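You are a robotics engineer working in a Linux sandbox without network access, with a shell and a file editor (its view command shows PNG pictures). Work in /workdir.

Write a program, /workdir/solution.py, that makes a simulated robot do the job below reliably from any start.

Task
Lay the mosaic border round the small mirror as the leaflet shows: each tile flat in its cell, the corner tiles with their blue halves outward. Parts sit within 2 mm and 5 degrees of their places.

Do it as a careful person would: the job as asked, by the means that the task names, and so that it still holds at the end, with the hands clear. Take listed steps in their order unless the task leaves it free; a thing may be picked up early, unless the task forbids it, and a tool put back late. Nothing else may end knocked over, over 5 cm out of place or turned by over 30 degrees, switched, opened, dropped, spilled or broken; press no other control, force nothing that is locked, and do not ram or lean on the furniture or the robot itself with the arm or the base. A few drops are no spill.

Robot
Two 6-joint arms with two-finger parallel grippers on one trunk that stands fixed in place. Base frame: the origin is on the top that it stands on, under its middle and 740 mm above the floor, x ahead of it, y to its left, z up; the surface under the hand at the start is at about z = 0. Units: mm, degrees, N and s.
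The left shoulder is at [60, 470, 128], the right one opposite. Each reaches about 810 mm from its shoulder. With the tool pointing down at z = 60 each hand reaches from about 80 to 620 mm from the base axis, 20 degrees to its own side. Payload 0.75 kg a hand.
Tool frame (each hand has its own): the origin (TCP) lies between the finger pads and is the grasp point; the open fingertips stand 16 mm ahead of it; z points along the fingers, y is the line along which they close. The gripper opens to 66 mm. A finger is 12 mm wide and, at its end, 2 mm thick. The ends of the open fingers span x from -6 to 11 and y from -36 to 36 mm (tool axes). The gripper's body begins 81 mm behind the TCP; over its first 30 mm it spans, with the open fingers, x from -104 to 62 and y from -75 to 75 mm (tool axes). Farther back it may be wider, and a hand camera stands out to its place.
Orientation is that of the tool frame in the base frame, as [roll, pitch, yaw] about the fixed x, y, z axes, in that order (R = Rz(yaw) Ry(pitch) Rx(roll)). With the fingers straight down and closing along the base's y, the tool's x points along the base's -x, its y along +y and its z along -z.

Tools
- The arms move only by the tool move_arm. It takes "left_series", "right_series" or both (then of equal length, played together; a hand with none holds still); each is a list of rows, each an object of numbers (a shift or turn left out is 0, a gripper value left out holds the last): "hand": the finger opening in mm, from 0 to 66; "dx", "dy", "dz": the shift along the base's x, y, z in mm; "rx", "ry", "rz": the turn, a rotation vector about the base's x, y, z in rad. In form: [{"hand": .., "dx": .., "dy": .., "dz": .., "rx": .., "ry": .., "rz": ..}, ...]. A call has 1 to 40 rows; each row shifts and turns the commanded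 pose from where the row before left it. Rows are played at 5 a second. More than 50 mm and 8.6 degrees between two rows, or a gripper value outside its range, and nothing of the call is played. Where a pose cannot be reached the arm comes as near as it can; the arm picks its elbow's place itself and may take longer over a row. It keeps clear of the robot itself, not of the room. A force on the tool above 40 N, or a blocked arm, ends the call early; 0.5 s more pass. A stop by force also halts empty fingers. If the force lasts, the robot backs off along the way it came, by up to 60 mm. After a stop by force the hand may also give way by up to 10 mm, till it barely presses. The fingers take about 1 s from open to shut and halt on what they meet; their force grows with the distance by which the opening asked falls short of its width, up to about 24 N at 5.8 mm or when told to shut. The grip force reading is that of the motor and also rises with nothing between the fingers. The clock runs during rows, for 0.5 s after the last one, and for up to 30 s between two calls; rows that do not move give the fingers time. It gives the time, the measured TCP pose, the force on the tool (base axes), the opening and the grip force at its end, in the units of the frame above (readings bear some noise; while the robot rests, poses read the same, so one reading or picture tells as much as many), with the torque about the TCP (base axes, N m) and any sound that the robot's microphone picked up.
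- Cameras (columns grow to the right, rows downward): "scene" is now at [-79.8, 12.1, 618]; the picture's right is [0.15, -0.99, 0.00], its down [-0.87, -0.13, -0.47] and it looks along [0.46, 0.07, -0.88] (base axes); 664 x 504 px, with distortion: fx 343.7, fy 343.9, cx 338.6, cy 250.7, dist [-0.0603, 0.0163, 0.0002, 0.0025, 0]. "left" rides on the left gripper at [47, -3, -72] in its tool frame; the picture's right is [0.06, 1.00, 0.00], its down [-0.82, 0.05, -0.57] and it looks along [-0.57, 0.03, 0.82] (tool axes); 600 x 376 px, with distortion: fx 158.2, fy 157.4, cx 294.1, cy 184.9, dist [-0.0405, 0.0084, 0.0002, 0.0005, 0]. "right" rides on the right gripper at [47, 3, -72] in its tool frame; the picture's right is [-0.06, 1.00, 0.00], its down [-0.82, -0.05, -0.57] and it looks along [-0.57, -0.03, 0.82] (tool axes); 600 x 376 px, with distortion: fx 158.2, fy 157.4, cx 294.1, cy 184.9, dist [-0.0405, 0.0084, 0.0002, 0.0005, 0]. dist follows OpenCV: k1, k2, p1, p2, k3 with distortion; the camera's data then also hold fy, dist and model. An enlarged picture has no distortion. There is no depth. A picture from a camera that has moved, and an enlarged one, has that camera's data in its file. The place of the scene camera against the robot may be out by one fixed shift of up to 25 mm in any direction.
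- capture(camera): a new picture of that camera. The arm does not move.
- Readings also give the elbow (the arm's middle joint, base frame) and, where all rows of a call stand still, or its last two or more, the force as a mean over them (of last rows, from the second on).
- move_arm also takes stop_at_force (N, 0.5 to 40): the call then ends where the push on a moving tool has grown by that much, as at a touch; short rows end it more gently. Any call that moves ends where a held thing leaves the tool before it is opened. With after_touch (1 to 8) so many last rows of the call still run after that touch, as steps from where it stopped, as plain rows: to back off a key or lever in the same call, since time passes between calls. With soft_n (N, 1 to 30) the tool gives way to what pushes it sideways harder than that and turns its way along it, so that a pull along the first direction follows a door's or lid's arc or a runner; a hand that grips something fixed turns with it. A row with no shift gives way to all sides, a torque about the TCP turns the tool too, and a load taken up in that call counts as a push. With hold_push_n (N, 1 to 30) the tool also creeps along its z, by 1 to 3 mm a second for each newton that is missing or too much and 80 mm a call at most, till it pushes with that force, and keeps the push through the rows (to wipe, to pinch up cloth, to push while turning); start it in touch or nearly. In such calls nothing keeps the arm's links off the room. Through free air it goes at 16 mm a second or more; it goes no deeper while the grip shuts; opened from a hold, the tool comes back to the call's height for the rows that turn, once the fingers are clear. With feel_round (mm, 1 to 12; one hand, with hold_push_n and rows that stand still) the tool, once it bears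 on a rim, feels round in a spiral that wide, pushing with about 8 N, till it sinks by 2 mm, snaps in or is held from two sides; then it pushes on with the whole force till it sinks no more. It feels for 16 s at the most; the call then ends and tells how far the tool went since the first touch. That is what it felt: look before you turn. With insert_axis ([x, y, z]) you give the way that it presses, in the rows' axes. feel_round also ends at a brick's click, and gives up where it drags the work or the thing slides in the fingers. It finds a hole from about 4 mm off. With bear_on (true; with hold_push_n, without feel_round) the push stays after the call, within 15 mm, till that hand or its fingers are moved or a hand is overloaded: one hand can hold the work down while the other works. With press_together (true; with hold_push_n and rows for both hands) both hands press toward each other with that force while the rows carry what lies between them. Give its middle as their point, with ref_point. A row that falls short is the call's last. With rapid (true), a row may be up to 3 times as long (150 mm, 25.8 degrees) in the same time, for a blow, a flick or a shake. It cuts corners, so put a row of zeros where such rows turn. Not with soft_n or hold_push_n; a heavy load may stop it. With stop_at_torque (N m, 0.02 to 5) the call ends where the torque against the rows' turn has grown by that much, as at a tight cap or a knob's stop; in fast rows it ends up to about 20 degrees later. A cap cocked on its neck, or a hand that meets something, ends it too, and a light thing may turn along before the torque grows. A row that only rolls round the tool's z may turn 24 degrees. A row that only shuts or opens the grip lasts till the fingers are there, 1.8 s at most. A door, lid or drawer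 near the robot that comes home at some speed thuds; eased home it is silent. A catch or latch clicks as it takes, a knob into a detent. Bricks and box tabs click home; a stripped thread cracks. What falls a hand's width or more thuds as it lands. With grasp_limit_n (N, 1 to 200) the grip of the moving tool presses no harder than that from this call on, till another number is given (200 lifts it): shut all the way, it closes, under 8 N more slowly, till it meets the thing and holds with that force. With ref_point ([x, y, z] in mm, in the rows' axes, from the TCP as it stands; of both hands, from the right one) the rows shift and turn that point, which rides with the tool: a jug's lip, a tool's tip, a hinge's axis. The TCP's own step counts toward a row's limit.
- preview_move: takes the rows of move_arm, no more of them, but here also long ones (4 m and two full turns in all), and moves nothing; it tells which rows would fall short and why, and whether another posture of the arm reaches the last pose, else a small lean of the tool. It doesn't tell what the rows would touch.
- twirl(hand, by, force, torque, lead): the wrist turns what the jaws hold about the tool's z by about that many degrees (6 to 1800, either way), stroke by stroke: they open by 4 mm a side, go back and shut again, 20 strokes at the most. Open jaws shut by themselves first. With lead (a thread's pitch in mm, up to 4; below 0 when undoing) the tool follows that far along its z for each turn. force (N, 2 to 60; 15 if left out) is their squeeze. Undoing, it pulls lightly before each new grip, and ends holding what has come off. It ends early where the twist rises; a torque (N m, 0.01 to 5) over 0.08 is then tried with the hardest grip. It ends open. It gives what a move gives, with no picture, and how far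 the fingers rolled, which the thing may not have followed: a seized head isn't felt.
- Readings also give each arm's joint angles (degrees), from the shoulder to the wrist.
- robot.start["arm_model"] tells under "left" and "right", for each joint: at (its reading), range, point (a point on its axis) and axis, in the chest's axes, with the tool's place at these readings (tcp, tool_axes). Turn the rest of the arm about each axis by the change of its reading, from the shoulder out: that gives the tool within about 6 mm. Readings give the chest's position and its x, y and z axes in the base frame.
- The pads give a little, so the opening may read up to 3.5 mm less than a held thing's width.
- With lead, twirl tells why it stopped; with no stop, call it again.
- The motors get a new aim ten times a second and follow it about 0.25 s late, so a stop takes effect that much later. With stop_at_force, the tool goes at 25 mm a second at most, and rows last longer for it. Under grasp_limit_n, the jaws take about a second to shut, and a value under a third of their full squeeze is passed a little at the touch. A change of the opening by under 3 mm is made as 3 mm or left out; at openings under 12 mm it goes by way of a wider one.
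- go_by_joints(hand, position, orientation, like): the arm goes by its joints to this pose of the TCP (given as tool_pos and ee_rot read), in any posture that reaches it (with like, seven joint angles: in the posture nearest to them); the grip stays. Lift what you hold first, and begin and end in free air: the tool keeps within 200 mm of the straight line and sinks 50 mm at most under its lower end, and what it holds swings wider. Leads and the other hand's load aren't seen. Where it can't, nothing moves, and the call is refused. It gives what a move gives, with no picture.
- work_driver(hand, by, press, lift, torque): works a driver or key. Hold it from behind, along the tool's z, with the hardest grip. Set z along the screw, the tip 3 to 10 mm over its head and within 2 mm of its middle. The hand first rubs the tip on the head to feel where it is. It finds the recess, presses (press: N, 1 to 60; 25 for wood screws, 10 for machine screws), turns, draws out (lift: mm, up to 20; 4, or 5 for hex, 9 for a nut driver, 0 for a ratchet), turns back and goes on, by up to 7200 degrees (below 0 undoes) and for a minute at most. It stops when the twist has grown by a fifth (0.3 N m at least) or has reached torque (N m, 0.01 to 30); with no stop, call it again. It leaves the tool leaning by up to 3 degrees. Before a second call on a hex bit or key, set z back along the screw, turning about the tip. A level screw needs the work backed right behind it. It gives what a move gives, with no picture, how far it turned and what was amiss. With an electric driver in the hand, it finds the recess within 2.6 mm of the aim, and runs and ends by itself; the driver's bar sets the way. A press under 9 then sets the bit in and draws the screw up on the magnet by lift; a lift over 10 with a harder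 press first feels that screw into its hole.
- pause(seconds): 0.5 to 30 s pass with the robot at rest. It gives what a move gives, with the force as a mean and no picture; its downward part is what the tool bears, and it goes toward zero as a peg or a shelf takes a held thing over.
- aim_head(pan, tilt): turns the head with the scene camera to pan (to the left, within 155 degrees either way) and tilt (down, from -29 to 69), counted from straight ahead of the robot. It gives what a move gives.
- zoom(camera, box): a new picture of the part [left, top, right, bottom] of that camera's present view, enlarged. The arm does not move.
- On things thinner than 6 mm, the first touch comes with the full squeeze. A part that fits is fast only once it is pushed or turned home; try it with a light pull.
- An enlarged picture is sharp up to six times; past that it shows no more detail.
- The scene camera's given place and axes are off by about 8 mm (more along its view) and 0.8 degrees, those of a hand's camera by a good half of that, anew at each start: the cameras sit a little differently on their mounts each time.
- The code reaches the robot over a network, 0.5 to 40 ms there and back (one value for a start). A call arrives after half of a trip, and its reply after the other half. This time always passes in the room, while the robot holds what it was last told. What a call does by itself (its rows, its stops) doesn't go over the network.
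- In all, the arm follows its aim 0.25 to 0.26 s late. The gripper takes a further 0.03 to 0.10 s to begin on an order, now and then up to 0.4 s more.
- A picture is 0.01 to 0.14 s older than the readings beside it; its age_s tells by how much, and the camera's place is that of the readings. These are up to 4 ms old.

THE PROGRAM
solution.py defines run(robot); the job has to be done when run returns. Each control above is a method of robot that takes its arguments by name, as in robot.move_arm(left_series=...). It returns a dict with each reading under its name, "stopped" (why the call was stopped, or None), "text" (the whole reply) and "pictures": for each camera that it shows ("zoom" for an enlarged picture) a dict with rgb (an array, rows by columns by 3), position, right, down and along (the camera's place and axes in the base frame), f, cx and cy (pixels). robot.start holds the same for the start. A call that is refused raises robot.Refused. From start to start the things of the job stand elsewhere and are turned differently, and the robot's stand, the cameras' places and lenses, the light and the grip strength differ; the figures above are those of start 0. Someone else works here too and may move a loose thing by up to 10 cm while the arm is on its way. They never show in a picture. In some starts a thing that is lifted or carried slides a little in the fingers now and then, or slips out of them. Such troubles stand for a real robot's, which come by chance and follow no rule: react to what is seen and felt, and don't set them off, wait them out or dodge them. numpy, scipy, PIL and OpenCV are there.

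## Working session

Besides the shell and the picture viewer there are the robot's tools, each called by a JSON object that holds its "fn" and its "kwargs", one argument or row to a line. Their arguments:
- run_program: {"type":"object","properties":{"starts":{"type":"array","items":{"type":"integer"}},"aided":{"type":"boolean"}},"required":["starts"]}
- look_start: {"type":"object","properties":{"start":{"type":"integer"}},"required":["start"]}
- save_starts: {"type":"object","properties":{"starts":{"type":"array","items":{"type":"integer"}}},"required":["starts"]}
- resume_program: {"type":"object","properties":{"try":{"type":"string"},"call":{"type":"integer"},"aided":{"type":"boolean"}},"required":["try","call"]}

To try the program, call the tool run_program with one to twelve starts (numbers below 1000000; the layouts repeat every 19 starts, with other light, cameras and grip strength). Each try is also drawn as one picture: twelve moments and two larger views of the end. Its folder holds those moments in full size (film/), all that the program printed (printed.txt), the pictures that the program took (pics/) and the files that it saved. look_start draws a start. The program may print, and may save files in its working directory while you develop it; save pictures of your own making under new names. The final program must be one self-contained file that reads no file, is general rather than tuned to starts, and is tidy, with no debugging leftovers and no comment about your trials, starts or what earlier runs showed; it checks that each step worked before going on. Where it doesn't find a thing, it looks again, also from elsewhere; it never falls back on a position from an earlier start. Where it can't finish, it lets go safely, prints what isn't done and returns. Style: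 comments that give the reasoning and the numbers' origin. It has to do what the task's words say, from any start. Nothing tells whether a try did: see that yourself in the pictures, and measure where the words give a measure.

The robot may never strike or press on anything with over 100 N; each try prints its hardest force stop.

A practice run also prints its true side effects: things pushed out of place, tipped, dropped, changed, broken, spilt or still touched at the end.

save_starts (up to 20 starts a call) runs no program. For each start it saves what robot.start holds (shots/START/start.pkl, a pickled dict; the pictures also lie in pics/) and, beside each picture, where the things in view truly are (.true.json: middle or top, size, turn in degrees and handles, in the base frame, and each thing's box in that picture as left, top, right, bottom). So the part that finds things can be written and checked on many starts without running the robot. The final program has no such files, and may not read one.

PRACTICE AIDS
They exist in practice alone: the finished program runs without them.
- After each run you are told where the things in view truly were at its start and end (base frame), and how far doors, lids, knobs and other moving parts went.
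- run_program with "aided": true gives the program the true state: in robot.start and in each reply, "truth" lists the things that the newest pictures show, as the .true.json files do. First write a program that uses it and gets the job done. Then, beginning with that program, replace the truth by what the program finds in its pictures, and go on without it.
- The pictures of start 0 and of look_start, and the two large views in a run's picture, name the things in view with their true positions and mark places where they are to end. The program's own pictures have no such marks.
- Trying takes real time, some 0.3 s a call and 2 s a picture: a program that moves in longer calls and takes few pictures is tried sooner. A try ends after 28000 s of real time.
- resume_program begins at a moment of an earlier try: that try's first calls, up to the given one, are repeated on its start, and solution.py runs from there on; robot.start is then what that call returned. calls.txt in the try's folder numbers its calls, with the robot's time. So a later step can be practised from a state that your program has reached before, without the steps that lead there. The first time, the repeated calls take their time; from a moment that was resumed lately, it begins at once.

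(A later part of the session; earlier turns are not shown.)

```bash
cd /workdir && ls && wc -l solution.py src/*.py && ls runs | tail -30
```

```text
__pycache__
an10.py
an6.py
an7.py
an8.py
an9.py
build.sh
dat.py
dev_board.py
ed.py
exp
lib.py
mont.py
old
pics
plot.py
runs
shots
sm.sh
solution.py
src
start0
t1.py
t10.py
t11.py
t12.py
t13.py
t14.py
t15.py
t16.py
t17.py
t18.py
t19.py
t2.py
t20.py
t21.py
t22.py
t23.py
t24.py
t25.py
t26.py
t27.py
t28.py
t29.py
t3.py
t30.py
t31.py
t32.py
t33.py
t34.py
t35.py
t36.py
t37.py
t38.py
t39.py
t4.py
t40.py
t41.py
t42.py
t43.py
t44.py
t45.py
t46.py
t47.py
t48.py
t49.py
t5.py
t50.py
t51.py
t52.py
t53.py
t54.py
t55.py
t56.py
t57.py
t58.py
t59.py
t6.py
t60.py
t61.py
t7.py
t8.py
t9.py
v3.py
  1740 solution.py
   108 src/a_geo.py
   261 src/b_arm.py
    97 src/c_view.py
   234 src/d_tile.py
   153 src/e_board.py
    94 src/f_calib.py
   836 src/g_job.py
    34 src/x_log.py
    17 src/y_drop.py
  3574 total
020_start13
020_start15
020_start16
020_start17
021_start20
021_start24
021_start26
021_start29
021_start32
021_start34
021_start35
021_start37
022_start38
022_start41
022_start48
022_start51
023_start1901
023_start1902
023_start1903
023_start1904
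023_start1905
023_start1906
023_start1907
023_start1908
023_start1909
023_start1910
025_start1902
025_start57
025_start61
025_start65
```

```bash
cd /workdir && cat src/g_job.py
```

```text
# --------------------------------------------------------------------------------------------------------------- Job

# Parts of the hand camera's view (pixels): the ground below the hand, the board, the space between the fingers,
# the fingertips, and what lies ahead of the fingertips.
WIDE, MIDDLE, NEAR = [130, 0, 470, 213], [150, 10, 450, 198], [190, 65, 410, 203]
TIPS, AHEAD = [205, 110, 385, 223], [175, 100, 425, 257]
CARRY = 78.0  # the TCP's height for crossing: a held tile then clears the laid ones by 25 mm
MAT = 10.0    # the mat's thickness
GAPE = 42.0   # the opening for taking a tile: 7 mm to spare on each side


class Loose:
    """A tile that is not in its cell.

    votes is about the number of pictures that have shown it; exact tells that its pose is known from near by.
    """

    def __init__(self, kind, frame, votes, exact=False):
        self.kind, self.frame, self.votes, self.exact = kind, frame, votes, exact
        self.moves = 0   # how often it has been set down to be taken anew
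        self.misses = 0  # how often taking it has failed


def hold(count, pitch):
    """The tool's pose in the frame of a tile that it holds, after so many quarter turns and leaning by pitch.

    The tips' middle is 2 mm off the tool's axis. They reach 1 mm past the tile's middle, which leaves them
    1.5 mm over the mirror when the tile is in its cell.
    """
    return quarter(count) @ pose(turn=rot(Y * np.radians(pitch))) @ DOWN @ pose((-2, 0, 1 - TIP[2]))


def hover(tool):
    """Where to wait before a grasp. Drawn back along its fingers, the hand sees the tile however it leans."""
    return raised(tool @ pose(Z * -45), CARRY)


def squared(held):
    """A tile's pose in the tool's frame once the pads have squared and centred it."""
    axis = held[:3, np.argmax(abs(held[1, :3]))]
    return pose(held[:3, 3] * (1, 0, 1), rot(np.cross(axis * np.sign(axis[1]), Y)) @ held[:3, :3])


def lean_cost(pitch):
    """An upright grasp is best. Leaning far the one way, the hand camera sees the tile's face edge-on."""
    return (pitch / 25) ** 2 + max(-pitch - 20, 0) / 15


def same_way(kind, frame, before):
    """A plain tile looks the same after a quarter turn: take the turn that is nearest to the pose before."""
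    turns = [frame @ quarter(count) for count in range(1 if kind == "corner" else 4)]
    return max(turns, key=lambda turned: turned[:3, 0] @ before[:3, 0])


class Scene:
    """What is known of the board and the tiles, and the ways of looking that keep it true."""

    def __init__(self, robot):
        self.robot = robot
        self.arms = [Arm(robot, name) for name in ("left", "right")]
        self.working = None  # the arm that is over the table
        self.board = None    # the board's pose, as last seen
        self.plane = None    # the same, as last seen whole
        self.laid = {}       # for each filled cell, the tile's pose on the board
        self.loose = []
        self.mat = self.mat_size = None  # the frame of the mat's top, and its half sizes
        self.bare = None                 # places on mat or table with room for a tile
        self.other_sites = cycle(((80, 0), (-60, 35), (50, -40), (-20, -70), (80, 60)))  # for overlook

    def open_cells(self, kind):
        return [cell for cell in RING if KIND[cell] == kind and cell not in self.laid]

    def surplus(self, kind):
        """How many more tiles of a kind have been seen than there are cells open for them."""
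        return sum(tile.kind == kind and tile.votes > 0.7 for tile in self.loose) - len(self.open_cells(kind))

    def laid_tiles(self):
        """Kinds and poses (base frame) of the tiles laid."""
        return [(KIND[cell], self.board @ frame) for cell, frame in self.laid.items()]

    def laid_poses(self):
        return [self.board @ frame for frame in self.laid.values()]

    def is_laid(self, frame):
        return any(np.linalg.norm(laid[:3, 3] - frame[:3, 3]) < 7 for laid in self.laid_poses())

    def over_rim(self, places):
        """How far outside the board's outline these places are; below zero, they are over the board."""
        return (abs(apply(inv(self.board), places)[..., :2]) - BOARD).max(-1)

    def parking(self, arm):
        """High up beside the mat, out of the other arm's way."""
        return flat(400, arm.side * 400, 240) @ DOWN

    def use(self, arm):
        """Only one hand at a time is over the work; the other waits at its own side."""
        if self.working not in (None, arm):
            self.working.travel(self.parking(self.working), 130)
        self.working = arm

    def overlook(self, arm, outward=0, yaw=0):
        """Three pictures that together cover this arm's half of the table; shifted and turned, from new angles."""
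        self.use(arm)
        views = []
        for x, y in ((410, 230), (300, 150), (200, 190)):
            tool = flat(x, arm.side * (y + outward), 270, arm.side * yaw) @ DOWN
            if arm.room(arm.solve(tool)) > -1:
                arm.travel(tool, 130, 66)
                views.append(arm.look(WIDE))
                self.robot.mark(kind="survey", board=self.board, laid=dict(self.laid)) #dbg
        return views

    def view_board(self, arm, out, aside, z, roll):
        """A picture from over the board: so far out from the shoulder and aside, with the last joint near roll."""
        ahead = unit((self.board[:3, 3] - arm.shoulder) * (1, 1, 0))
        yaw = arm.side * (roll - np.degrees(np.arctan2(-arm.side * ahead[1], ahead[0])))
        for back in range(0, 300, 15):
            place = self.board[:3, 3] + (out - back) * ahead + aside * np.cross(Z, ahead)
            tool = flat(*place[:2], z, yaw) @ pose(X * 25) @ DOWN
            if arm.room(arm.solve(tool)) > 2:
                arm.travel(tool, CARRY)
                return arm.look(WIDE)
        raise Trouble("the board is out of reach")

    def search_board(self, view, guesses):
        """The best fit of the board from rough guesses, or None if less than 70 % of its edges are there."""
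        # The pattern is the same after a half turn, but the cells already filled must keep their names.
        guesses = [guess @ quarter(2 * (guess[:3, 0] @ self.board[:3, 0] < 0)) for guess in guesses]
        fits = [fit_board(view, guess, (10, 7, 4, 1.8, 1), (12, 12, 10, 4, 4, 5), self.laid) for guess in guesses]
        fit = max(fits, key=lambda fit: fit[2] - 0.5 * fit[3])
        log("   board", fit[0][:3, 3], "%.1f %.1f" % (yaw_of(fit[0]), tilt_of(fit[0])), fit[2:]) #dbg
        return fit if fit[2] >= max(0.7 * fit[3], 40) else None

    def find_board(self, arm):
        """Find the board anew, wherever it may have been moved. Gives the picture that shows it."""
        self.use(arm)
        for site in ((0, 0, 150, 0), (-40, 40, 170, 80), (0, -40, 190, -70), (-60, 0, 220, 40)):
            view = self.view_board(arm, *site)
            self.robot.mark(kind="find", board=self.board, laid=dict(self.laid)) #dbg
            fit = self.search_board(view, [self.board]) or self.search_board(view, spot_board(view))
            if fit:
                self.board = self.plane = fit[0]
                return view
        raise Trouble("the board can't be found")

    def follow_board(self, view, reaches, marks=None, held=(), sunk=0.0):
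        """Refit the board from near by. False if too few of its edges are where they should be.

        Such a picture may show just one strip of the border, which tells little of height and tilt. These are
        taken to be as when the board was last seen whole, within the arm's own errors of 1 mm and 0.3 degrees.
        """
        seen = inv(self.plane) @ self.board
        expected = self.plane @ flat(*seen[:2, 3], -sunk, yaw_of(seen))
        doubt = (reaches[0], reaches[0], 1, 0.3, 0.3, reaches[0] / 3)
        board, _, agree, tried = fit_board(view, self.board, reaches, doubt, self.laid, marks, held, expected)
        self.robot.mark(board0=self.board, board=board, plane=self.plane, laid=dict(self.laid)) #dbg
        log("   board change", gap(self.board, board)[:3], np.degrees(gap(self.board, board)[3:]), "z %.1f" % gap(expected, board)[2], agree, tried) #dbg
        # A board that overhangs the mat may rock over its edge; it is then several mm higher or lower.
        if agree >= max(0.6 * tried, 10) and abs(gap(expected, board)[2]) < 3.5:
            self.board = board
        return self.board is board

    def see_fingers(self, arm):
        """The fingertips at two openings, which tell where the camera sits; the ground behind them must be bright."""
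        for x, y in ((400, 400), (430, 340), (350, 440), (440, 430), (430, 250), (430, 120)):
            arm.travel(flat(x, arm.side * y, 240) @ DOWN, 130)
            tips, mount = [], arm.given_mount
            # Close together, one finger's edge could pass for the other's tip; the first picture narrows the search.
            for opening, within in ((60, 100), (16, 20)):
                arm.grip(opening)
                tips.append((arm.opening, fingertips(arm.look(TIPS), mount, within)))
                self.robot.mark(kind="finger") #dbg
                mount, misfit = fit_mount(arm, tips)
            log(arm.name, "tips", misfit, mount[:3, 3]) #dbg
            if misfit < 6:
                arm.mount = mount
                return tips
        raise Trouble("the fingertips can't be made out")

    def prepare(self):
        """Learn both arms' errors from pictures of the fingertips and of the board from many sides."""
        tips, sightings, self.board = {}, [], None
        for arm in self.arms:
            self.use(arm)
            tips[arm.name] = self.see_fingers(arm)
            views = self.overlook(arm)
            gains = balance_for(views)
            arm.balance = arm.balance * gains
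            for view in views:
                view.rgb *= gains
            if self.board is None:
                self.board = max((fit_board(view, guess, (12, 8, 4, 2), (15, 15, 15, 5, 5, 5))
                                  for view in views for guess in spot_board(view)), key=lambda fit: fit[2])[0]
            # Heights and wrist turns differ widely, so that each joint's error shows apart from the others'.
            own = []
            for site in ((0, 0, 180, 60), (-60, 40, 120, 0), (0, -40, 90, -70), (-50, 0, 130, -145),
                         (-90, -30, 150, 130), (20, 40, 90, 70)):
                view = self.view_board(arm, *site)
                self.robot.mark(kind="calib") #dbg
                fit = (own and self.search_board(view, [self.board])) or self.search_board(view, spot_board(view))
                if fit:
                    own.append((arm, view.q, inv(view.camera) @ fit[0], fit[1]))
                    self.board, misfits = calibrate([arm], fit[0], own, tips)
                    if max(misfits) > 3:
                        own.pop(int(np.argmax(misfits)))
            if len(own) < 4:
                raise Trouble("the board wasn't seen well")
            sightings += own
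        self.board, misfits = calibrate(self.arms, self.board, sightings, tips)
        log("calibrated", self.board[:3, 3], yaw_of(self.board), tilt_of(self.board), np.array(misfits)) #dbg
        for arm in self.arms: log("   ", arm.errors, arm.mount[:3, 3]) #dbg
        self.robot.mark(cal={a.name: (a.errors, a.mount, a.balance) for a in self.arms}, sightings=[(s[0].name, *s[1:]) for s in sightings], tips=tips) #dbg
        if max(misfits) > 3:
            raise Trouble("the pictures of the board disagree")

    def glimpses(self, view):
        """The loose tiles in a picture from afar, each taken to lie flat: (weight, kind, pose)."""
        found, eye, level = [], view.camera[:3, 3], self.board[2, 3] - 7
        for outline in blobs(view, (30, -480), (560, 500), level, 1.2, self.laid_tiles(), 4):
            middle = np.r_[(outline.max(0) + outline.min(0)) / 2, level]
            # A tile's middle is 9 mm under the ribs' top when it lies on the mat, and 5 mm over it on the board.
            z = level + (12 if self.over_rim(middle) < 0 else -2)
            middle = eye + (middle - eye) * (z - eye[2]) / (level - eye[2])
            starts = [flat(*middle, yaw) for yaw in (0, 30, 60)]
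            error, frame = poses_for(view, outline, level, starts, np.array([1, 1, 0, 0, 0, 1]))[0]
            kind, frame, sure = read_face(view, frame)
            if error < 4.5 and sure > 0.35 and not self.is_laid(frame):
                found.append((sure / max(1, error / 1.5), kind, frame))
        return found

    def list_tiles(self, glimpses):
        """Join the glimpses of one place into one loose tile. Two tiles' middles are at least 28 mm apart."""
        groups, self.loose = [], []
        for glimpse in sorted(glimpses, key=lambda glimpse: -glimpse[0]):
            near = [group for group in groups if np.linalg.norm((group[0][2] - glimpse[2])[:2, 3]) < 18]
            if near:
                near[0].append(glimpse)
            else:
                groups.append([glimpse])
        for group in groups:
            # Glare makes any tile look white, but not from every side.
            kind = max(ORDER, key=lambda k: sum(w for w, seen, _ in group if seen == k) * (0.4 if k == "white" else 1))
            frame = next(frame for _, seen, frame in group if seen == kind)
            self.loose.append(Loose(kind, frame, sum(weight for weight, _, _ in group)))

    def map_ground(self, views):
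        """Find the mat, and where it or the table lies bare."""
        # The board's ribs stand 14.5 mm over the mat; a board that tips over the mat's edge is lower.
        top = self.board[2, 3] - 14.5 + tilt_of(self.board) / 2
        grey = wood = 0
        for view in views:
            rgb, valid, places = view.from_above((90, -420), (490, 420), top - 3, 3)
            masks = colour_masks(rgb)
            grey = grey + valid * np.where(masks["white"] & (rgb[..., 2] < 110), 1, -1)
            wood = wood + valid * np.where((rgb[..., 0] > 1.3 * rgb[..., 2]) & ~masks["yellow"], 1, -1)
        # The board may cut the mat in two. The arms' feet are grey too, but under 100 cm2 of them is on this map.
        _, labels, stats, _ = cv2.connectedComponentsWithStats(
            cv2.morphologyEx(np.uint8(grey > 0), cv2.MORPH_OPEN, np.ones((5, 5), np.uint8)))
        mat = places[(labels > 0) & (stats[labels, 4] * 3 ** 2 > 10000)]
        if len(mat) == 0:
            raise Trouble("the mat can't be made out")
        middle, size, yaw = cv2.minAreaRect(mat[:, :2].astype(np.float32))
        self.mat, self.mat_size = flat(*middle, top, yaw), np.array(size) / 2
        log("  mat", np.round(middle), np.round(size), round(yaw, 1), "top %.1f" % top) #dbg
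        self.bare = []
        for votes, z in ((grey, top), (wood, top - MAT)):
            patches = cv2.erode(np.uint8(votes > 0), np.ones((17, 17), np.uint8), borderValue=0) > 0  # of 50 mm
            self.bare += [(x, y, z) for x, y, _ in places[::3, ::3][patches[::3, ::3]] if abs(y) < 305]
< truncated lines 271-543 >
        self.held, self.gripped, self.source = squared(inv(arm.here()) @ tile.frame), None, tile.frame
        arm.rise(CARRY)
        self.see_held(arm.look(NEAR), kind)
        self.robot.mark(kind="held", held=self.held, tkind=tile.kind) #dbg
        self.failed.pop()
        return direct

    def holding(self):
        """The pads give a little: on a tile of 28 mm the opening reads about 27."""
        return self.held is not None and 23 < self.working.opening < 30

    def see_held(self, view, kind):
        """Measure how the tile sits in the fingers, where it may have slid."""
        if not self.holding():
            raise Trouble("the tile isn't in the fingers")
        tool, others, first = view.arm.tool(view.q), self.laid_poses(), self.gripped is None

        def fit(start, expected, reaches, shift, turn):
            # Between the pads a tile can only shift in their plane, and turn about the line along which they close.
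            line = abs(start[1, :3]) > 0.7
            doubt = np.r_[np.where(line, 0.5, shift), np.where(line, turn, 0.15)]
            return fit_tile(view, tool @ start, kind, reaches, doubt, tool @ expected, others)[:2]

        # Glare can feign a turn of several degrees, so the tile has slid only if that explains the picture far better.
        frame, borne = (fit(self.held, self.held, (2, 1, 0.6), 1, 0.3) if first
                        else fit(self.held, self.gripped, (0.8, 0.5), 0.3, 0.2))
        slid = [fit(self.held, squared(self.held), (3, 2, 1, 0.6), 2, 3)] if borne < 0.75 else []
        found = find_tile(view, frame, kind) if max(b for _, b in slid + [(frame, borne)]) < 0.6 else None
        if found:
            start = squared(inv(tool) @ same_way(kind, found[4], frame))
            slid.append(fit(start, start, (2, 1, 0.6), 2, 3))
        log("      fits %.2f" % borne, ["%.2f" % b for _, b in slid]) if slid else None #dbg
        if slid and max(b for _, b in slid) > borne + 0.15:
            (frame, borne), first = max(slid, key=lambda option: option[1]), True
        if first:
            self.gripped = inv(tool) @ frame
        change = gap(self.held, inv(tool) @ frame) #dbg
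        log("   held", (inv(tool) @ frame)[:3, 3], "change", change[:3], np.degrees(change[3:]), "borne %.2f" % borne, "open", view.opening) #dbg
        if borne < 0.45:
            raise Trouble("the tile isn't seen in the fingers")
        self.held = inv(tool) @ frame

    def let_go(self, opening):
        arm = self.working
        arm.grip(opening)
        self.held = None
        arm.rise(arm.here()[2, 3] + 24)

    def put(self, frame):
        """Lower the held tile from 10 mm up into a pose on the ground and let go. Returns where that was."""
        arm, above = self.working, pose(Z * 10) @ frame @ inv(self.held)
        arm.travel(above, CARRY)
        arm.follow([arm.lowered(share * (arm.here()[2, 3] - above[2, 3] + 10)) for share in (0.5, 0.8, 1)], touch=True)
        place = self.carried()[:2, 3]
        self.let_go(GAPE)
        return place

    def set_down(self, tile):
        """Put the held tile flat on bare ground, to be taken anew."""
        frame = self.resting_place(self.working, tile, inv(self.held))
        log("  set down at", frame[:3, 3], tilt_of(frame)) #dbg
        tile.frame, tile.exact = flat(*self.put(frame), frame[2, 3], yaw_of(frame)), False
        tile.moves += 1

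    def see_both(self, kind, box, reaches, marks=None, sunk=0.0):
        """One picture tells both where the board is and where the held tile is, whatever the arm's errors."""
        view = self.working.look(box)
        self.see_held(view, kind)
        self.robot.mark(kind="both", held=self.held, tkind=kind) #dbg
        if not any(self.follow_board(view, reaches, some, [self.carried()], sunk) for some in (marks, None)):
            raise Trouble("the board isn't where it was")
        return view

    def carried(self):
        return self.working.here() @ self.held

    def align(self, home):
        """Bring the hovering tile to where the shoulder alone will lower it into its cell. False if it is there.

        Each small step of the wrist scatters by about 0.4 mm, so steps are made till one lands well.
        """
        arm, goal = self.working, self.board @ pose(Z * RIB) @ home
        for steps in range(10):
            tile = self.carried()
            height = tile[2, 3] - goal[2, 3]
            landing = arm.tool(arm.lowered(height + 0.5)) @ self.held
            off = offset(landing, goal)
            # Half of the play is spent here; the rest is left for the way down.
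            if np.linalg.norm(off[:2]) < 0.35 - 0.07 * bool(steps) and abs(off[5]) < np.radians(0.6) and height < 6:
                break
            q = arm.step(arm.q, tile[:3, 3], [3, 4, 5], [0, 1, 5], off)
            arm.follow([q if 1.2 < height < 5 else q + arm.lowered(height - 3) - arm.q])
        return steps > 0

    def insert(self, kind, home, marks):
        """From just over its cell, lower the held tile into it. True if it went in."""
        arm = self.working
        for _ in range(3):
            self.see_both(kind, NEAR, (2, 1.2, 0.8), marks)
            log("   low", self.dbg_error(home)) #dbg
            # With its edge 1.5 mm out of level, it would catch on the ribs or lever a neighbour up.
            if tilt_of(inv(self.board) @ self.carried()) > 3:
                return False
            if not self.align(home):
                break
        depth = (self.carried() - self.board @ home)[2, 3] + 0.5
        arm.follow([arm.lowered(depth * share) for share in (0.3, 0.6, 0.85, 1)], touch=True)
        # On touching, the arm flexes, and its readings go on down by as much as they say the tile is under the floor.
        self.see_both(kind, NEAR, (2, 1.2, 0.8), marks, max((self.board @ home - self.carried())[2, 3], 0))
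        foot = CORNERS[CORNERS[:, 2] < 0]
        off = apply(inv(self.board @ home) @ self.carried(), foot)
        log("   down", self.dbg_error(home), "out %.2f top %.2f" % ((abs(off) - TILE)[:, :2].max(), off[:, 2].max() + TILE[2]), "push", arm.push) #dbg
        # Its foot must be inside the ribs and down; how level it lies is checked once the fingers are off it.
        return (abs(off) - TILE)[:, :2].max() < PLAY + 0.1 and off[:, 2].max() + TILE[2] < 3.5

    def over(self, home, height):
        """The tool's pose that has the held tile's foot so high over the ribs of its cell."""
        return self.board @ pose(Z * (RIB + height)) @ home @ inv(self.held)

    def approach(self, kind, cell, home):
        """Look into a cell, and return the laid tiles that can serve as landmarks once the held one hides it.

        These may have shifted in their cells, so they are measured anew against this cell's ribs.
        """
        arm, tool = self.working, self.over(home, 19)
        # 31 mm past the cell, an upright hand has its camera right over the rib between cell and neighbour.
        sites = [pose(unit(tool[:3, 0] * (1, 1, 0)) * -past) @ tool for past in (31 - 35 * tool[2, 0], 18, 9)]
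        arm.travel(next((site for site in sites if arm.room(arm.solve(site)) > 0), tool), CARRY)
        view = self.see_both(kind, MIDDLE, (6, 3, 1.5, 0.8))
        if cell_state(view, self.board, cell, self.laid_poses() + [self.carried()]) == "filled":
            raise Trouble("something lies in the cell")
        marks = []
        for other, frame in self.laid.items():
            if np.linalg.norm((frame - home)[:2, 3]) < 70:
                boxes = [self.board @ box for box in self.laid.values() if box is not frame] + [self.carried()]
                seen, borne, score = fit_tile(view, self.board @ frame, KIND[other], (1.8, 1, 0.6),
                                              (1, 1, 0.01, 0.01, 0.01, 2), others=boxes, sunk=True)
                seen = inv(self.board) @ seen
                log("   mark", other, (seen - seat(other))[:2, 3], "was", (frame - seat(other))[:2, 3], "%.2f %.1f" % (borne, score)) #dbg
                if borne > 0.6 and score > 9:
                    self.laid[other] = seat(other) @ flat(*np.clip((seen - seat(other))[:2, 3], -1, 1), 0, yaw_of(seen))
                    marks.append(other)
        return marks or None

    def lay(self, tile):
        """Lay the held tile in a cell for its kind, and see that it is seated."""
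        arm = self.working
        ways = self.layings(arm, tile.kind, inv(self.held))
        if not ways:
            return self.set_down(tile)
        _, cell, count = ways[0]
        # Between the fingers, a tile looks 0.5 mm farther from the camera's side than it does once it lies free.
        home = seat(cell) @ quarter(count) @ pose(self.held[0, :3] * (-0.5, -0.5, 0))
        log("  lay", cell, count) #dbg
        for attempt in range(9):
            # The wrist's small steps tilt the tile little by little, and it may slide: so start afresh now and then.
            if attempt % 3 == 0 or tilt_of(inv(self.board) @ self.carried()) > 2:
                marks = self.approach(tile.kind, cell, home)
                arm.settle(self.over(home, 14), 1.1)
                arm.travel(self.over(home, 3.5))
            else:
                arm.follow([arm.lowered(-5)])
            if self.insert(tile.kind, home, marks):
                break
        else:
            raise Trouble("the tile won't go into its cell")
        self.let_go(GAPE - 4)
        self.loose.remove(tile)
        self.laid[cell] = seat(cell) @ quarter(count)
        self.verify(cell)

    def dbg_error(self, home): #dbg
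        frame = inv(self.board) @ self.carried() #dbg
        return np.r_[frame[:3, 3] - home[:3, 3], np.degrees(rotvec(frame[:3, :3] @ home[:3, :3].T))] #dbg
 #dbg
    def verify(self, cell):
        """A tile that isn't seated counts as loose again, to be taken up and laid anew."""
        seated = self.check_cell(cell)
        log("   LAID" if seated else "   PERCHED", cell, self.robot.near(self.board @ self.laid[cell])) #dbg
        if not seated:
            self.loose.append(Loose(KIND[cell], self.board @ self.laid.pop(cell), 3, True))

    def review(self):
        """Look over the whole border once more, and closely at any tile that is in doubt."""
        doubted = set(self.laid)
        for arm in self.arms[::-1] if self.working is self.arms[1] else self.arms:
            view = self.find_board(arm)
            for cell in list(doubted):
                lie = self.lie_of(view, cell)
                if lie and lie[1] and tilt_of(lie[0]) < 2.2 and abs(gap(self.laid[cell], lie[0])[:3]).max() < 1.5:
                    doubted.remove(cell)
        for cell in sorted(doubted, key=lambda cell: (self.board @ seat(cell))[1, 3] * -self.working.side):
            self.verify(cell)

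    def recover(self, tile):
        """After a mishap: rise, put down what is still held, and look at everything anew if things may have changed."""
        arm, handled = self.working, self.held is not None
        arm.rise(CARRY + 10)
        if arm.lost:
            arm.travel(self.parking(arm), 130)
            arm.anchor(arm.solve(self.parking(arm)))
        if self.holding():
            self.find_board(arm)
            self.set_down(tile)
        self.held = None
        if handled or tile is None:
            arm.grip(66)
            self.survey()
        elif tile in self.loose:
            # The surer it is to be there, the more tries it gets before it has to be found anew.
            tile.misses += 1
            if tile.misses > int(tile.votes > 0.7) + 2 * tile.exact:
                self.loose.remove(tile)

    def next_tile(self, kind):
        """Tiles that lie on the board are in the way and go first; doubtful and troublesome ones go last."""
        for tile in self.loose:
            if tile.exact and self.over_rim(tile.frame[:3, 3]) < 0:
                return tile
        if all(tile.kind != kind for tile in self.loose):
            self.survey()
        # From afar, the one that is missing may have passed for another kind; a look from near by will tell.
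        tiles = ([tile for tile in self.loose if tile.kind == kind]
                 or [tile for tile in self.loose if tile.votes <= 0.7 or self.surplus(tile.kind) > 0])
        if not tiles:
            raise Trouble(f"no {kind} tile is to be seen")
        tile = min(tiles, key=lambda tile: 2 * len(self.failures(tile)) + 7 * (tile.votes <= 0.7)
                   - 5 * (self.over_rim(tile.frame[:3, 3]) < 0) + (tile.frame[1, 3] * self.working.side < 0))
        tile.kind = kind
        return tile

    def begin(self):
        for arm in self.arms:
            arm.anchor(arm.solve(self.parking(arm)))
        for attempt in range(3):
            try:
                self.prepare()
                return self.survey()
            except Trouble as trouble:
                log("TROUBLE", trouble) #dbg
                if attempt == 2:
                    raise

    def work(self):
        """Lay tile after tile in the leaflet's order; give up when 20 tries in a row have brought no headway."""
        tile, mishap, most, idle = None, False, 0, 0
        while idle < 20:
            idle = 0 if len(self.laid) > most else idle + 1
            most = max(most, len(self.laid))
            try:
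                if mishap:
                    self.recover(tile)
                tile, mishap = None, False
                kind = next((kind for kind in ORDER if self.open_cells(kind)), None)
                if kind is None:
                    self.review()
                    if len(self.laid) == len(RING):
                        return
                    continue
                tile = self.next_tile(kind)
                log(kind, tile.frame[:3, 3], "call", len(self.robot.log)) #dbg
                if self.pick(tile) and tile.kind == kind:
                    self.lay(tile)
                else:
                    self.set_down(tile)
            except (Trouble, self.robot.Refused, np.linalg.LinAlgError) as trouble:
                print("Trying again:", trouble)
                log("TROUBLE", trouble, "call", len(self.robot.log)) #dbg
                mishap = True
        raise Trouble("no headway")

    def withdraw(self):
        """Put a tile that is still held back where it came from, and take the hand clear of the work."""
        for _ in range(3):
            try:
                if self.holding():
                    self.put(self.source)
                return self.use(None)
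            except (Trouble, self.robot.Refused) as trouble:
                print("While withdrawing:", trouble)


def run(robot):
    job = Job(robot)
    try:
        job.begin()
        job.work()
    except (Trouble, robot.Refused) as trouble:
        print("Stopped:", trouble)
    finally:
        job.withdraw()
    missing = [f"{len(job.open_cells(kind))} {kind}" for kind in ORDER if job.open_cells(kind)]
    print("Tiles not laid: " + ", ".join(missing) if missing else "The border is laid.")
```

```bash
cd /workdir && sed -n 268,548p src/g_job.py
```

```text
        for votes, z in ((grey, top), (wood, top - MAT)):
            patches = cv2.erode(np.uint8(votes > 0), np.ones((17, 17), np.uint8), borderValue=0) > 0  # of 50 mm
            self.bare += [(x, y, z) for x, y, _ in places[::3, ::3][patches[::3, ::3]] if abs(y) < 305]

    def afloat(self, frame):
        """How far a tile in this pose would be over the mat or the table; below zero, it would be sunk in it."""
        if self.over_rim(frame[:3, 3]) < 0:
            return 0.0
        feet = apply(inv(self.mat) @ frame, CORNERS if tilt_of(frame) > 5 else [-Z * TILE[2]])
        outside = (abs(feet[:, :2]) - self.mat_size).max(1)
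        # The mat's outline is known to 3 mm.
        return min(((feet[:, 2] + MAT * (outside > doubt)).min() for doubt in (-3, 3)), key=abs)

    def survey(self):
        """Find the board, list the loose tiles and map the ground. While tiles are missing, look from new places."""
        view = self.find_board(self.working)
        for cell in list(self.laid):
            if cell_state(view, self.board, cell, self.laid_poses()) == "empty":
                del self.laid[cell]
        glimpses, views = self.glimpses(view), []
        for again in range(3):
            site = next(self.other_sites) if again else (0, 0)
            for arm in self.arms[::-1] if self.working is self.arms[1] else self.arms:
                for view in self.overlook(arm, *site):
                    glimpses += self.glimpses(view)
                    views.append(view)
            self.list_tiles(glimpses)
            if all(self.surplus(kind) >= 0 for kind in ORDER):
                break
        self.map_ground(views)
        for t in sorted(self.loose, key=lambda t: t.kind): log("  loose", t.kind, t.frame[:2, 3].round(), "%.1f" % t.votes, self.robot.near(t.frame)) #dbg

    def at_rest(self, view, frame, lowest=-np.inf):
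        """A loose tile's pose from one picture, put right by what is known of how tiles rest."""
        # Glare that is taken for an edge makes a tile look smaller, and so farther off than it is.
        frame = nearer(view, frame, max(lowest - frame[2, 3], -2 - self.afloat(frame), 0))
        # One picture tells a tile's tilt to 2 degrees only. Off the board, one that seems nearly level is level.
        level = tilt_of(frame) < 5 and self.over_rim(frame[:3, 3]) > 0
        return flat(*frame[:3, 3], yaw_of(frame)) if level else frame

    def inspect(self, arm, tile):
        """Look at a tile from near by, and put right what is known of it."""
        view = arm.look(NEAR)
        self.robot.mark(kind="tile", frame=tile.frame, board=self.board, laid=dict(self.laid)) #dbg
        if tile.exact:
            slack = 1.5 if tilt_of(tile.frame) else 0.02
            frame, borne, _ = fit_tile(view, tile.frame, tile.kind, (3, 1.5, 0.8), (2, 2, 2, slack, slack, 1.5),
                                       others=self.laid_poses())
            log("   again", frame[:3, 3], "yaw %.1f tilt %.1f borne %.2f" % (yaw_of(frame), tilt_of(frame), borne)) #dbg
            kind, turned, _ = read_face(view, frame, tile.kind)
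            if borne > 0.65 and kind == tile.kind:
                tile.frame = self.at_rest(view, turned, tile.frame[2, 3] - 1.2)
                return
        tile.exact = False
        fit = find_tile(view, tile.frame, tile.kind, self.laid_tiles(), self.afloat)
        if fit is None or self.is_laid(fit[4]):
            raise Trouble("the tile isn't where it was")
        log("   tile", fit[3], fit[4][:3, 3], "yaw %.1f tilt %.1f borne %.2f sure %.2f" % (yaw_of(fit[4]), tilt_of(fit[4]), fit[1], fit[2]), self.robot.near(fit[4])) #dbg
        tile.kind, tile.frame, tile.exact = fit[3], self.at_rest(view, same_way(fit[3], fit[4], tile.frame)), True

    def lie_of(self, view, cell):
        """How a cell's tile lies in one picture: its pose on the board, and whether its colours are right.

        None if the picture doesn't bear its edges out.
        """
        others = [self.board @ frame for other, frame in self.laid.items() if other != cell]
        home = self.board @ self.laid[cell]
        frame, borne, _ = fit_tile(view, home, KIND[cell], (2.5, 1.5, 0.8, 0.6), (1.5, 1.5, 1, 3, 3, 3),
                                   others=others, sunk=True)
        kind, turned, _ = read_face(view, frame, KIND[cell])
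        off = inv(seat(cell)) @ inv(self.board) @ frame #dbg
        log("   lie", cell, off[:3, 3], "yaw %.1f tilt %.1f" % (wrap(yaw_of(off), 90), tilt_of(off)), "%.2f" % borne, kind, "%.2f" % _) #dbg
        return None if borne < 0.6 else (inv(self.board) @ frame, kind == KIND[cell] and np.allclose(turned, frame))

    def view_cell(self, cell, ahead, box, used):
        """A picture of a cell, with the hand so far past it, from a side not yet used; None if there is none."""
        home, sites = self.board @ seat(cell), []
        for arm, yaw in product(self.arms, range(0, 360, 45)):
            facing = flat(*home[:3, 3], yaw_of(home) + yaw)
            tool = facing @ pose((ahead, 0, 42)) @ DOWN
            q = arm.solve(tool)
            if arm.room(q) > 1 and (yaw, ahead) not in used:
                # From over the board, the camera sees the most of it.
                cost = np.linalg.norm((apply(facing, X * -60) - self.board[:3, 3])[:2]) / 50
                sites.append((cost + (abs(q[5] - arm.q[5]) / 90 if arm is self.working else 4), yaw, arm, tool))
        if not sites:
            return None
        _, yaw, arm, tool = min(sites, key=lambda site: site[0])
        used.add((yaw, ahead))
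        self.use(arm)
        arm.travel(tool, tool[2, 3] if arm.pose[2, 3] < 120 else 130, 66)
        view = arm.look(box)
        self.robot.mark(kind="laid", cell=cell) #dbg
        return view

    def check_cell(self, cell):
        """Whether a cell's tile is seated, from a picture from straight above and one at a slant.

        A tile that is caught on one rib leans by 4 degrees, which shows at a slant. One that is caught on two
        lies flat but 2 mm high, which shows where the two pictures' rays to its face cross.
        """
        used, doubts = set(), 0
        for _ in range(4):
            looks = []
            for ahead, box in ((35, MIDDLE), (-60, AHEAD)):
                view = self.view_cell(cell, ahead, box, used)
                if view is None or not self.follow_board(view, (4, 2, 1, 0.8)):
                    used.clear()
                    self.find_board(self.working)
                    break
                looks.append((apply(inv(self.board), view.camera[:3, 3]), self.lie_of(view, cell)))
            if len(looks) < 2:
                continue
            if all(lie for _, lie in looks):
                (above, right), (aslant, also_right) = (lie for _, lie in looks)
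                face = meeting([(eye, apply(lie[0], Z * TILE[2])) for eye, lie in looks])
                off = face - apply(seat(cell), Z * TILE[2])
                log("   check", cell, off, "yaw %.1f tilt %.1f" % (wrap(yaw_of(above), 90), tilt_of(aslant)), right, also_right, self.robot.near(self.board @ above)) #dbg
                # The limits lie halfway between seated and caught, and inside the 2 mm that the task allows.
                if (right or also_right) and tilt_of(aslant) < 2.2 and off[2] < 1.1 and abs(off[:2]).max() < 1.6:
                    self.laid[cell] = seat(cell) @ flat(*np.clip(off[:2], -PLAY, PLAY), 0, yaw_of(above))
                    return True
            doubts += 1
            if doubts == 2:
                break
        return False


class Job(Scene):
    """The planning and handling. Costs are on a scale where 1 is a slight drawback and 3 a second handling."""

    def __init__(self, robot):
        super().__init__(robot)
        self.held = self.gripped = None  # the held tile's pose in the tool's frame: now, and as it first sat
        self.source = None               # where the held tile was taken from
        self.failed = []                 # arm and tool pose of each grasp that came to nothing

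    def effort(self, arm, tool):
        """What it costs the arm to be at a pose and at carrying height above it: infinite if it can't."""
        q = arm.solve(tool)
        room = arm.room(q)
        if room > 0:
            room = min(room, arm.room(arm.solve(raised(tool, CARRY), q)) + 1)
        return np.inf if room <= 0 else 3 / (room + 1) + (tilt_of(tool) / 20) ** 2

    def finger_room(self, tool, tile):
        """How far (mm) the open fingers stay from the other tiles, the board, the mat and the table."""
        tips = apply(tool, [(x, side * y, TIP[2]) for x in (-5, 2, 9) for side in (-1, 1) for y in (17, GAPE / 2 + 3)])
        boxes = [(other.frame, TILE) for other in self.loose if other is not tile and other.votes > 0.7]
        boxes += [(frame, TILE) for frame in self.laid_poses()] + [(self.board @ pose(Z * -8), np.r_[BOARD, 6])]
        # To graze the mat's edge or the table does no harm, so these count as 4 and 2 mm lower than they are.
        boxes += [(self.mat @ pose(Z * (-4 - 5)), np.r_[self.mat_size - 1.5, 5]),
                  (self.mat @ pose(Z * (-MAT - 2 - 5)), np.array([1000, 1000, 5]))]
        return min((abs(apply(inv(frame), tips)) - half).max(1).min() for frame, half in boxes)

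    def layings(self, arm, kind, grasp):
        """The ways to lay a tile that is held so, cheapest first: (cost, cell, quarter turns)."""
        ways = []
        for cell in self.open_cells(kind):
            for count in [OUTWARD[cell]] if kind == "corner" else range(4):
                tool = seat(cell) @ quarter(count) @ grasp
                # The fingers close across the border, so that neither comes down on a neighbour.
                beside = [tuple(np.rint(cell + side * tool[:2, 1]).astype(int)) for side in (-1, 1)]
                if not any(other in (self.laid if kind == "corner" else RING) for other in beside):
                    # The camera sees most of the board when it is on the side of the board's middle.
                    blind = 0.3 * unit(tool[:2, 3]) @ tool[:2, 0]
                    ways.append((self.effort(arm, self.board @ tool) + blind, cell, count))
        return sorted(way for way in ways if way[0] < np.inf)

    def onward(self, kind):
        """For each arm, quarter turn and lean of a grasp from which a flat tile can be laid: what laying costs."""
        costs = {}
        for arm, count, pitch in product(self.arms, range(4), range(-30, 31, 10)):
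            ways = self.layings(arm, kind, hold(count, pitch))
            if ways:
                costs[arm, count, pitch] = ways[0][0]
        if not costs:
            raise Trouble(f"the cells for {kind} tiles are out of reach")
        return costs

    def failures(self, tile):
        return [(arm, tool) for arm, tool in self.failed if np.linalg.norm((tool - tile.frame)[:2, 3]) < 22]

    def grasps(self, tile):
        """The ways to take a tile, cheapest first: (cost, arm, grasp, whether to lay it from that grasp)."""
        ways, failures, onward = [], self.failures(tile), self.onward(tile.kind)
        # After setting down, it still has to be taken at some lean and laid. No tile should go round in circles.
        detour = 3 * (1 + tile.moves) + min(cost + 2.5 * lean_cost(pitch) for (_, _, pitch), cost in onward.items())
        for arm, count, pitch in product(self.arms, range(4), range(-90, 91, 10)):
            grasp = hold(count, pitch)
            tool = tile.frame @ grasp
            # Leaning farther, the gripper's body would come down on the table.
            if tilt_of(tool) > 36 or tool[2, 2] > 0:
                continue
            # The fingers square a tile up only about their own line: one that leans must be set down first.
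            rest = min(onward.get((arm, count, pitch), np.inf), detour) if tilt_of(tile.frame) < 12 else detour
            cost = rest + lean_cost(pitch) + 0.2 * (arm is not self.working) + self.effort(arm, tool)
            cost += 3 * np.clip(3 - self.finger_room(tool, tile), 0, 8)
            # After a failure, prefer another side (for the glare), and by all means another lean (for the reach).
            turns = np.degrees([np.linalg.norm(gap(before, tool)[3:]) for other, before in failures if other is arm])
            ways.append((cost + 2 * np.sum(turns < 40) + 5 * np.sum(turns < 7), arm, grasp, rest < detour))
        return sorted((way for way in ways if way[0] < np.inf), key=lambda way: way[0])

    def plan(self, tile):
        """The cheapest way to take a tile that the arm can really go."""
        for _, arm, grasp, direct in self.grasps(tile):
            self.use(arm)
            log("  plan", arm.name, "%.1f" % _, direct, "tool yaw %.0f tilt %.0f" % (yaw_of(tile.frame @ grasp @ DOWN), tilt_of(tile.frame @ grasp))) #dbg
            if arm.can_pass([hover(tile.frame @ grasp), tile.frame @ grasp]):
                return arm, grasp, direct
            log("  REJECTED") #dbg
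        raise Trouble("a tile is out of reach")

    def resting_place(self, arm, tile, grasp):
        """A pose in which to set a tile down on bare ground, from where some arm can take it and lay it."""
        onward = sorted(self.onward(tile.kind).items(), key=lambda item: item[1] + 2.5 * lean_cost(item[0][2]))[:12]
        helpers = {helper for (helper, _, _), _ in onward}
        others = np.array([other.frame[:2, 3] for other in self.loose if other is not tile] + [(0, 0)])
        places = np.reshape(self.bare, (-1, 3)) + Z * TILE[2]
        reach = {a: np.linalg.norm((places - a.shoulder)[:, :2], axis=1) for a in self.arms}
        room = np.minimum(np.linalg.norm(places[:, None, :2] - others, axis=2).min(1) - 14, self.over_rim(places))
        farthest = np.maximum(reach[arm], np.min([reach[a] for a in helpers], axis=0))
        # Between 300 and 520 mm from its shoulder, a hand can turn freely.
        costs = (np.linalg.norm(places - tile.frame[:3, 3], axis=1) / 200 + np.maximum(45 - room, 0) / 4
                 + np.maximum(farthest - 520, 0) / 15 + np.maximum(300 - reach[arm], 0) / 15)
        for place in places[room > 28][costs[room > 28].argsort()[:60:2]]:
            options = []
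            for yaw in range(0, 360, 45):
                # The hand leans by 25 degrees at most; the tile then tips the rest of the way by itself.
                level = flat(*place, yaw)
                tool = level @ grasp
                lean = unit(np.cross(tool[:3, 2], -Z)) * np.radians(max(tilt_of(tool) - 25, 0))
                frame = pose(place, rot(lean) @ level[:3, :3])
                frame[2, 3] += place[2] - TILE[2] - apply(frame, CORNERS)[:, 2].min()
                cost = self.effort(arm, frame @ grasp)
                if cost < np.inf:
                    cost += abs(arm.solve(frame @ grasp)[5] - arm.q[5]) / 200
                    cost += min(rest + lean_cost(pitch) + self.effort(helper, level @ hold(count, pitch))
                                for (helper, count, pitch), rest in onward)
                    options.append((cost, frame))
            cost, frame = min(options, key=lambda option: option[0], default=(np.inf, None))
            if cost < np.inf:
                return frame
        raise Trouble("there is no room to set a tile down")

    def pick(self, tile):
        """Take a tile up. Returns whether it can be laid from this grasp."""
        kind = tile.kind
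        self.failed.append((None, tile.frame))  # taken back once the tile is up
        for _ in range(3):
            arm, grasp, direct = self.plan(tile)
            self.failed[-1] = arm, tile.frame @ grasp
            arm.travel(hover(tile.frame @ grasp), CARRY, GAPE)
            before = tile.frame
            self.inspect(arm, tile)
            if tile.kind != kind:
                raise Trouble("the tile is of another kind")
            # Plan again if it lies otherwise than it seemed from afar, or leaves the fingers less room.
            room = self.finger_room(tile.frame @ grasp, tile)
            if np.degrees(np.linalg.norm(gap(before, tile.frame)[3:])) > 12:
                tile.exact = False
            elif room > min(self.finger_room(before @ grasp, tile) - 1, 2):
                break
        if room < 2:
            arm.grip(GAPE - 6)
        # A last look, with the fingertips just over the tile.
        arm.settle(tile.frame @ grasp @ pose(Z * -14), 2)
        before = tile.frame
        self.inspect(arm, tile)
        if np.linalg.norm(gap(before, tile.frame) * [1, 1, 1, 30, 30, 30]) > 9 or tile.kind != kind:
            raise Trouble("the tile has moved")
        arm.settle(tile.frame @ grasp, 1.3)
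        if arm.miss(tile.frame @ grasp) > 4:
            raise Trouble("the fingers don't get down round the tile")
        arm.grip(0)
        log("   gripped", arm.opening, "off", gap(tile.frame @ grasp, arm.here())[:3]) #dbg
        self.held, self.gripped, self.source = squared(inv(arm.here()) @ tile.frame), None, tile.frame
        arm.rise(CARRY)
        self.see_held(arm.look(NEAR), kind)
        self.robot.mark(kind="held", held=self.held, tkind=tile.kind) #dbg
        self.failed.pop()
```

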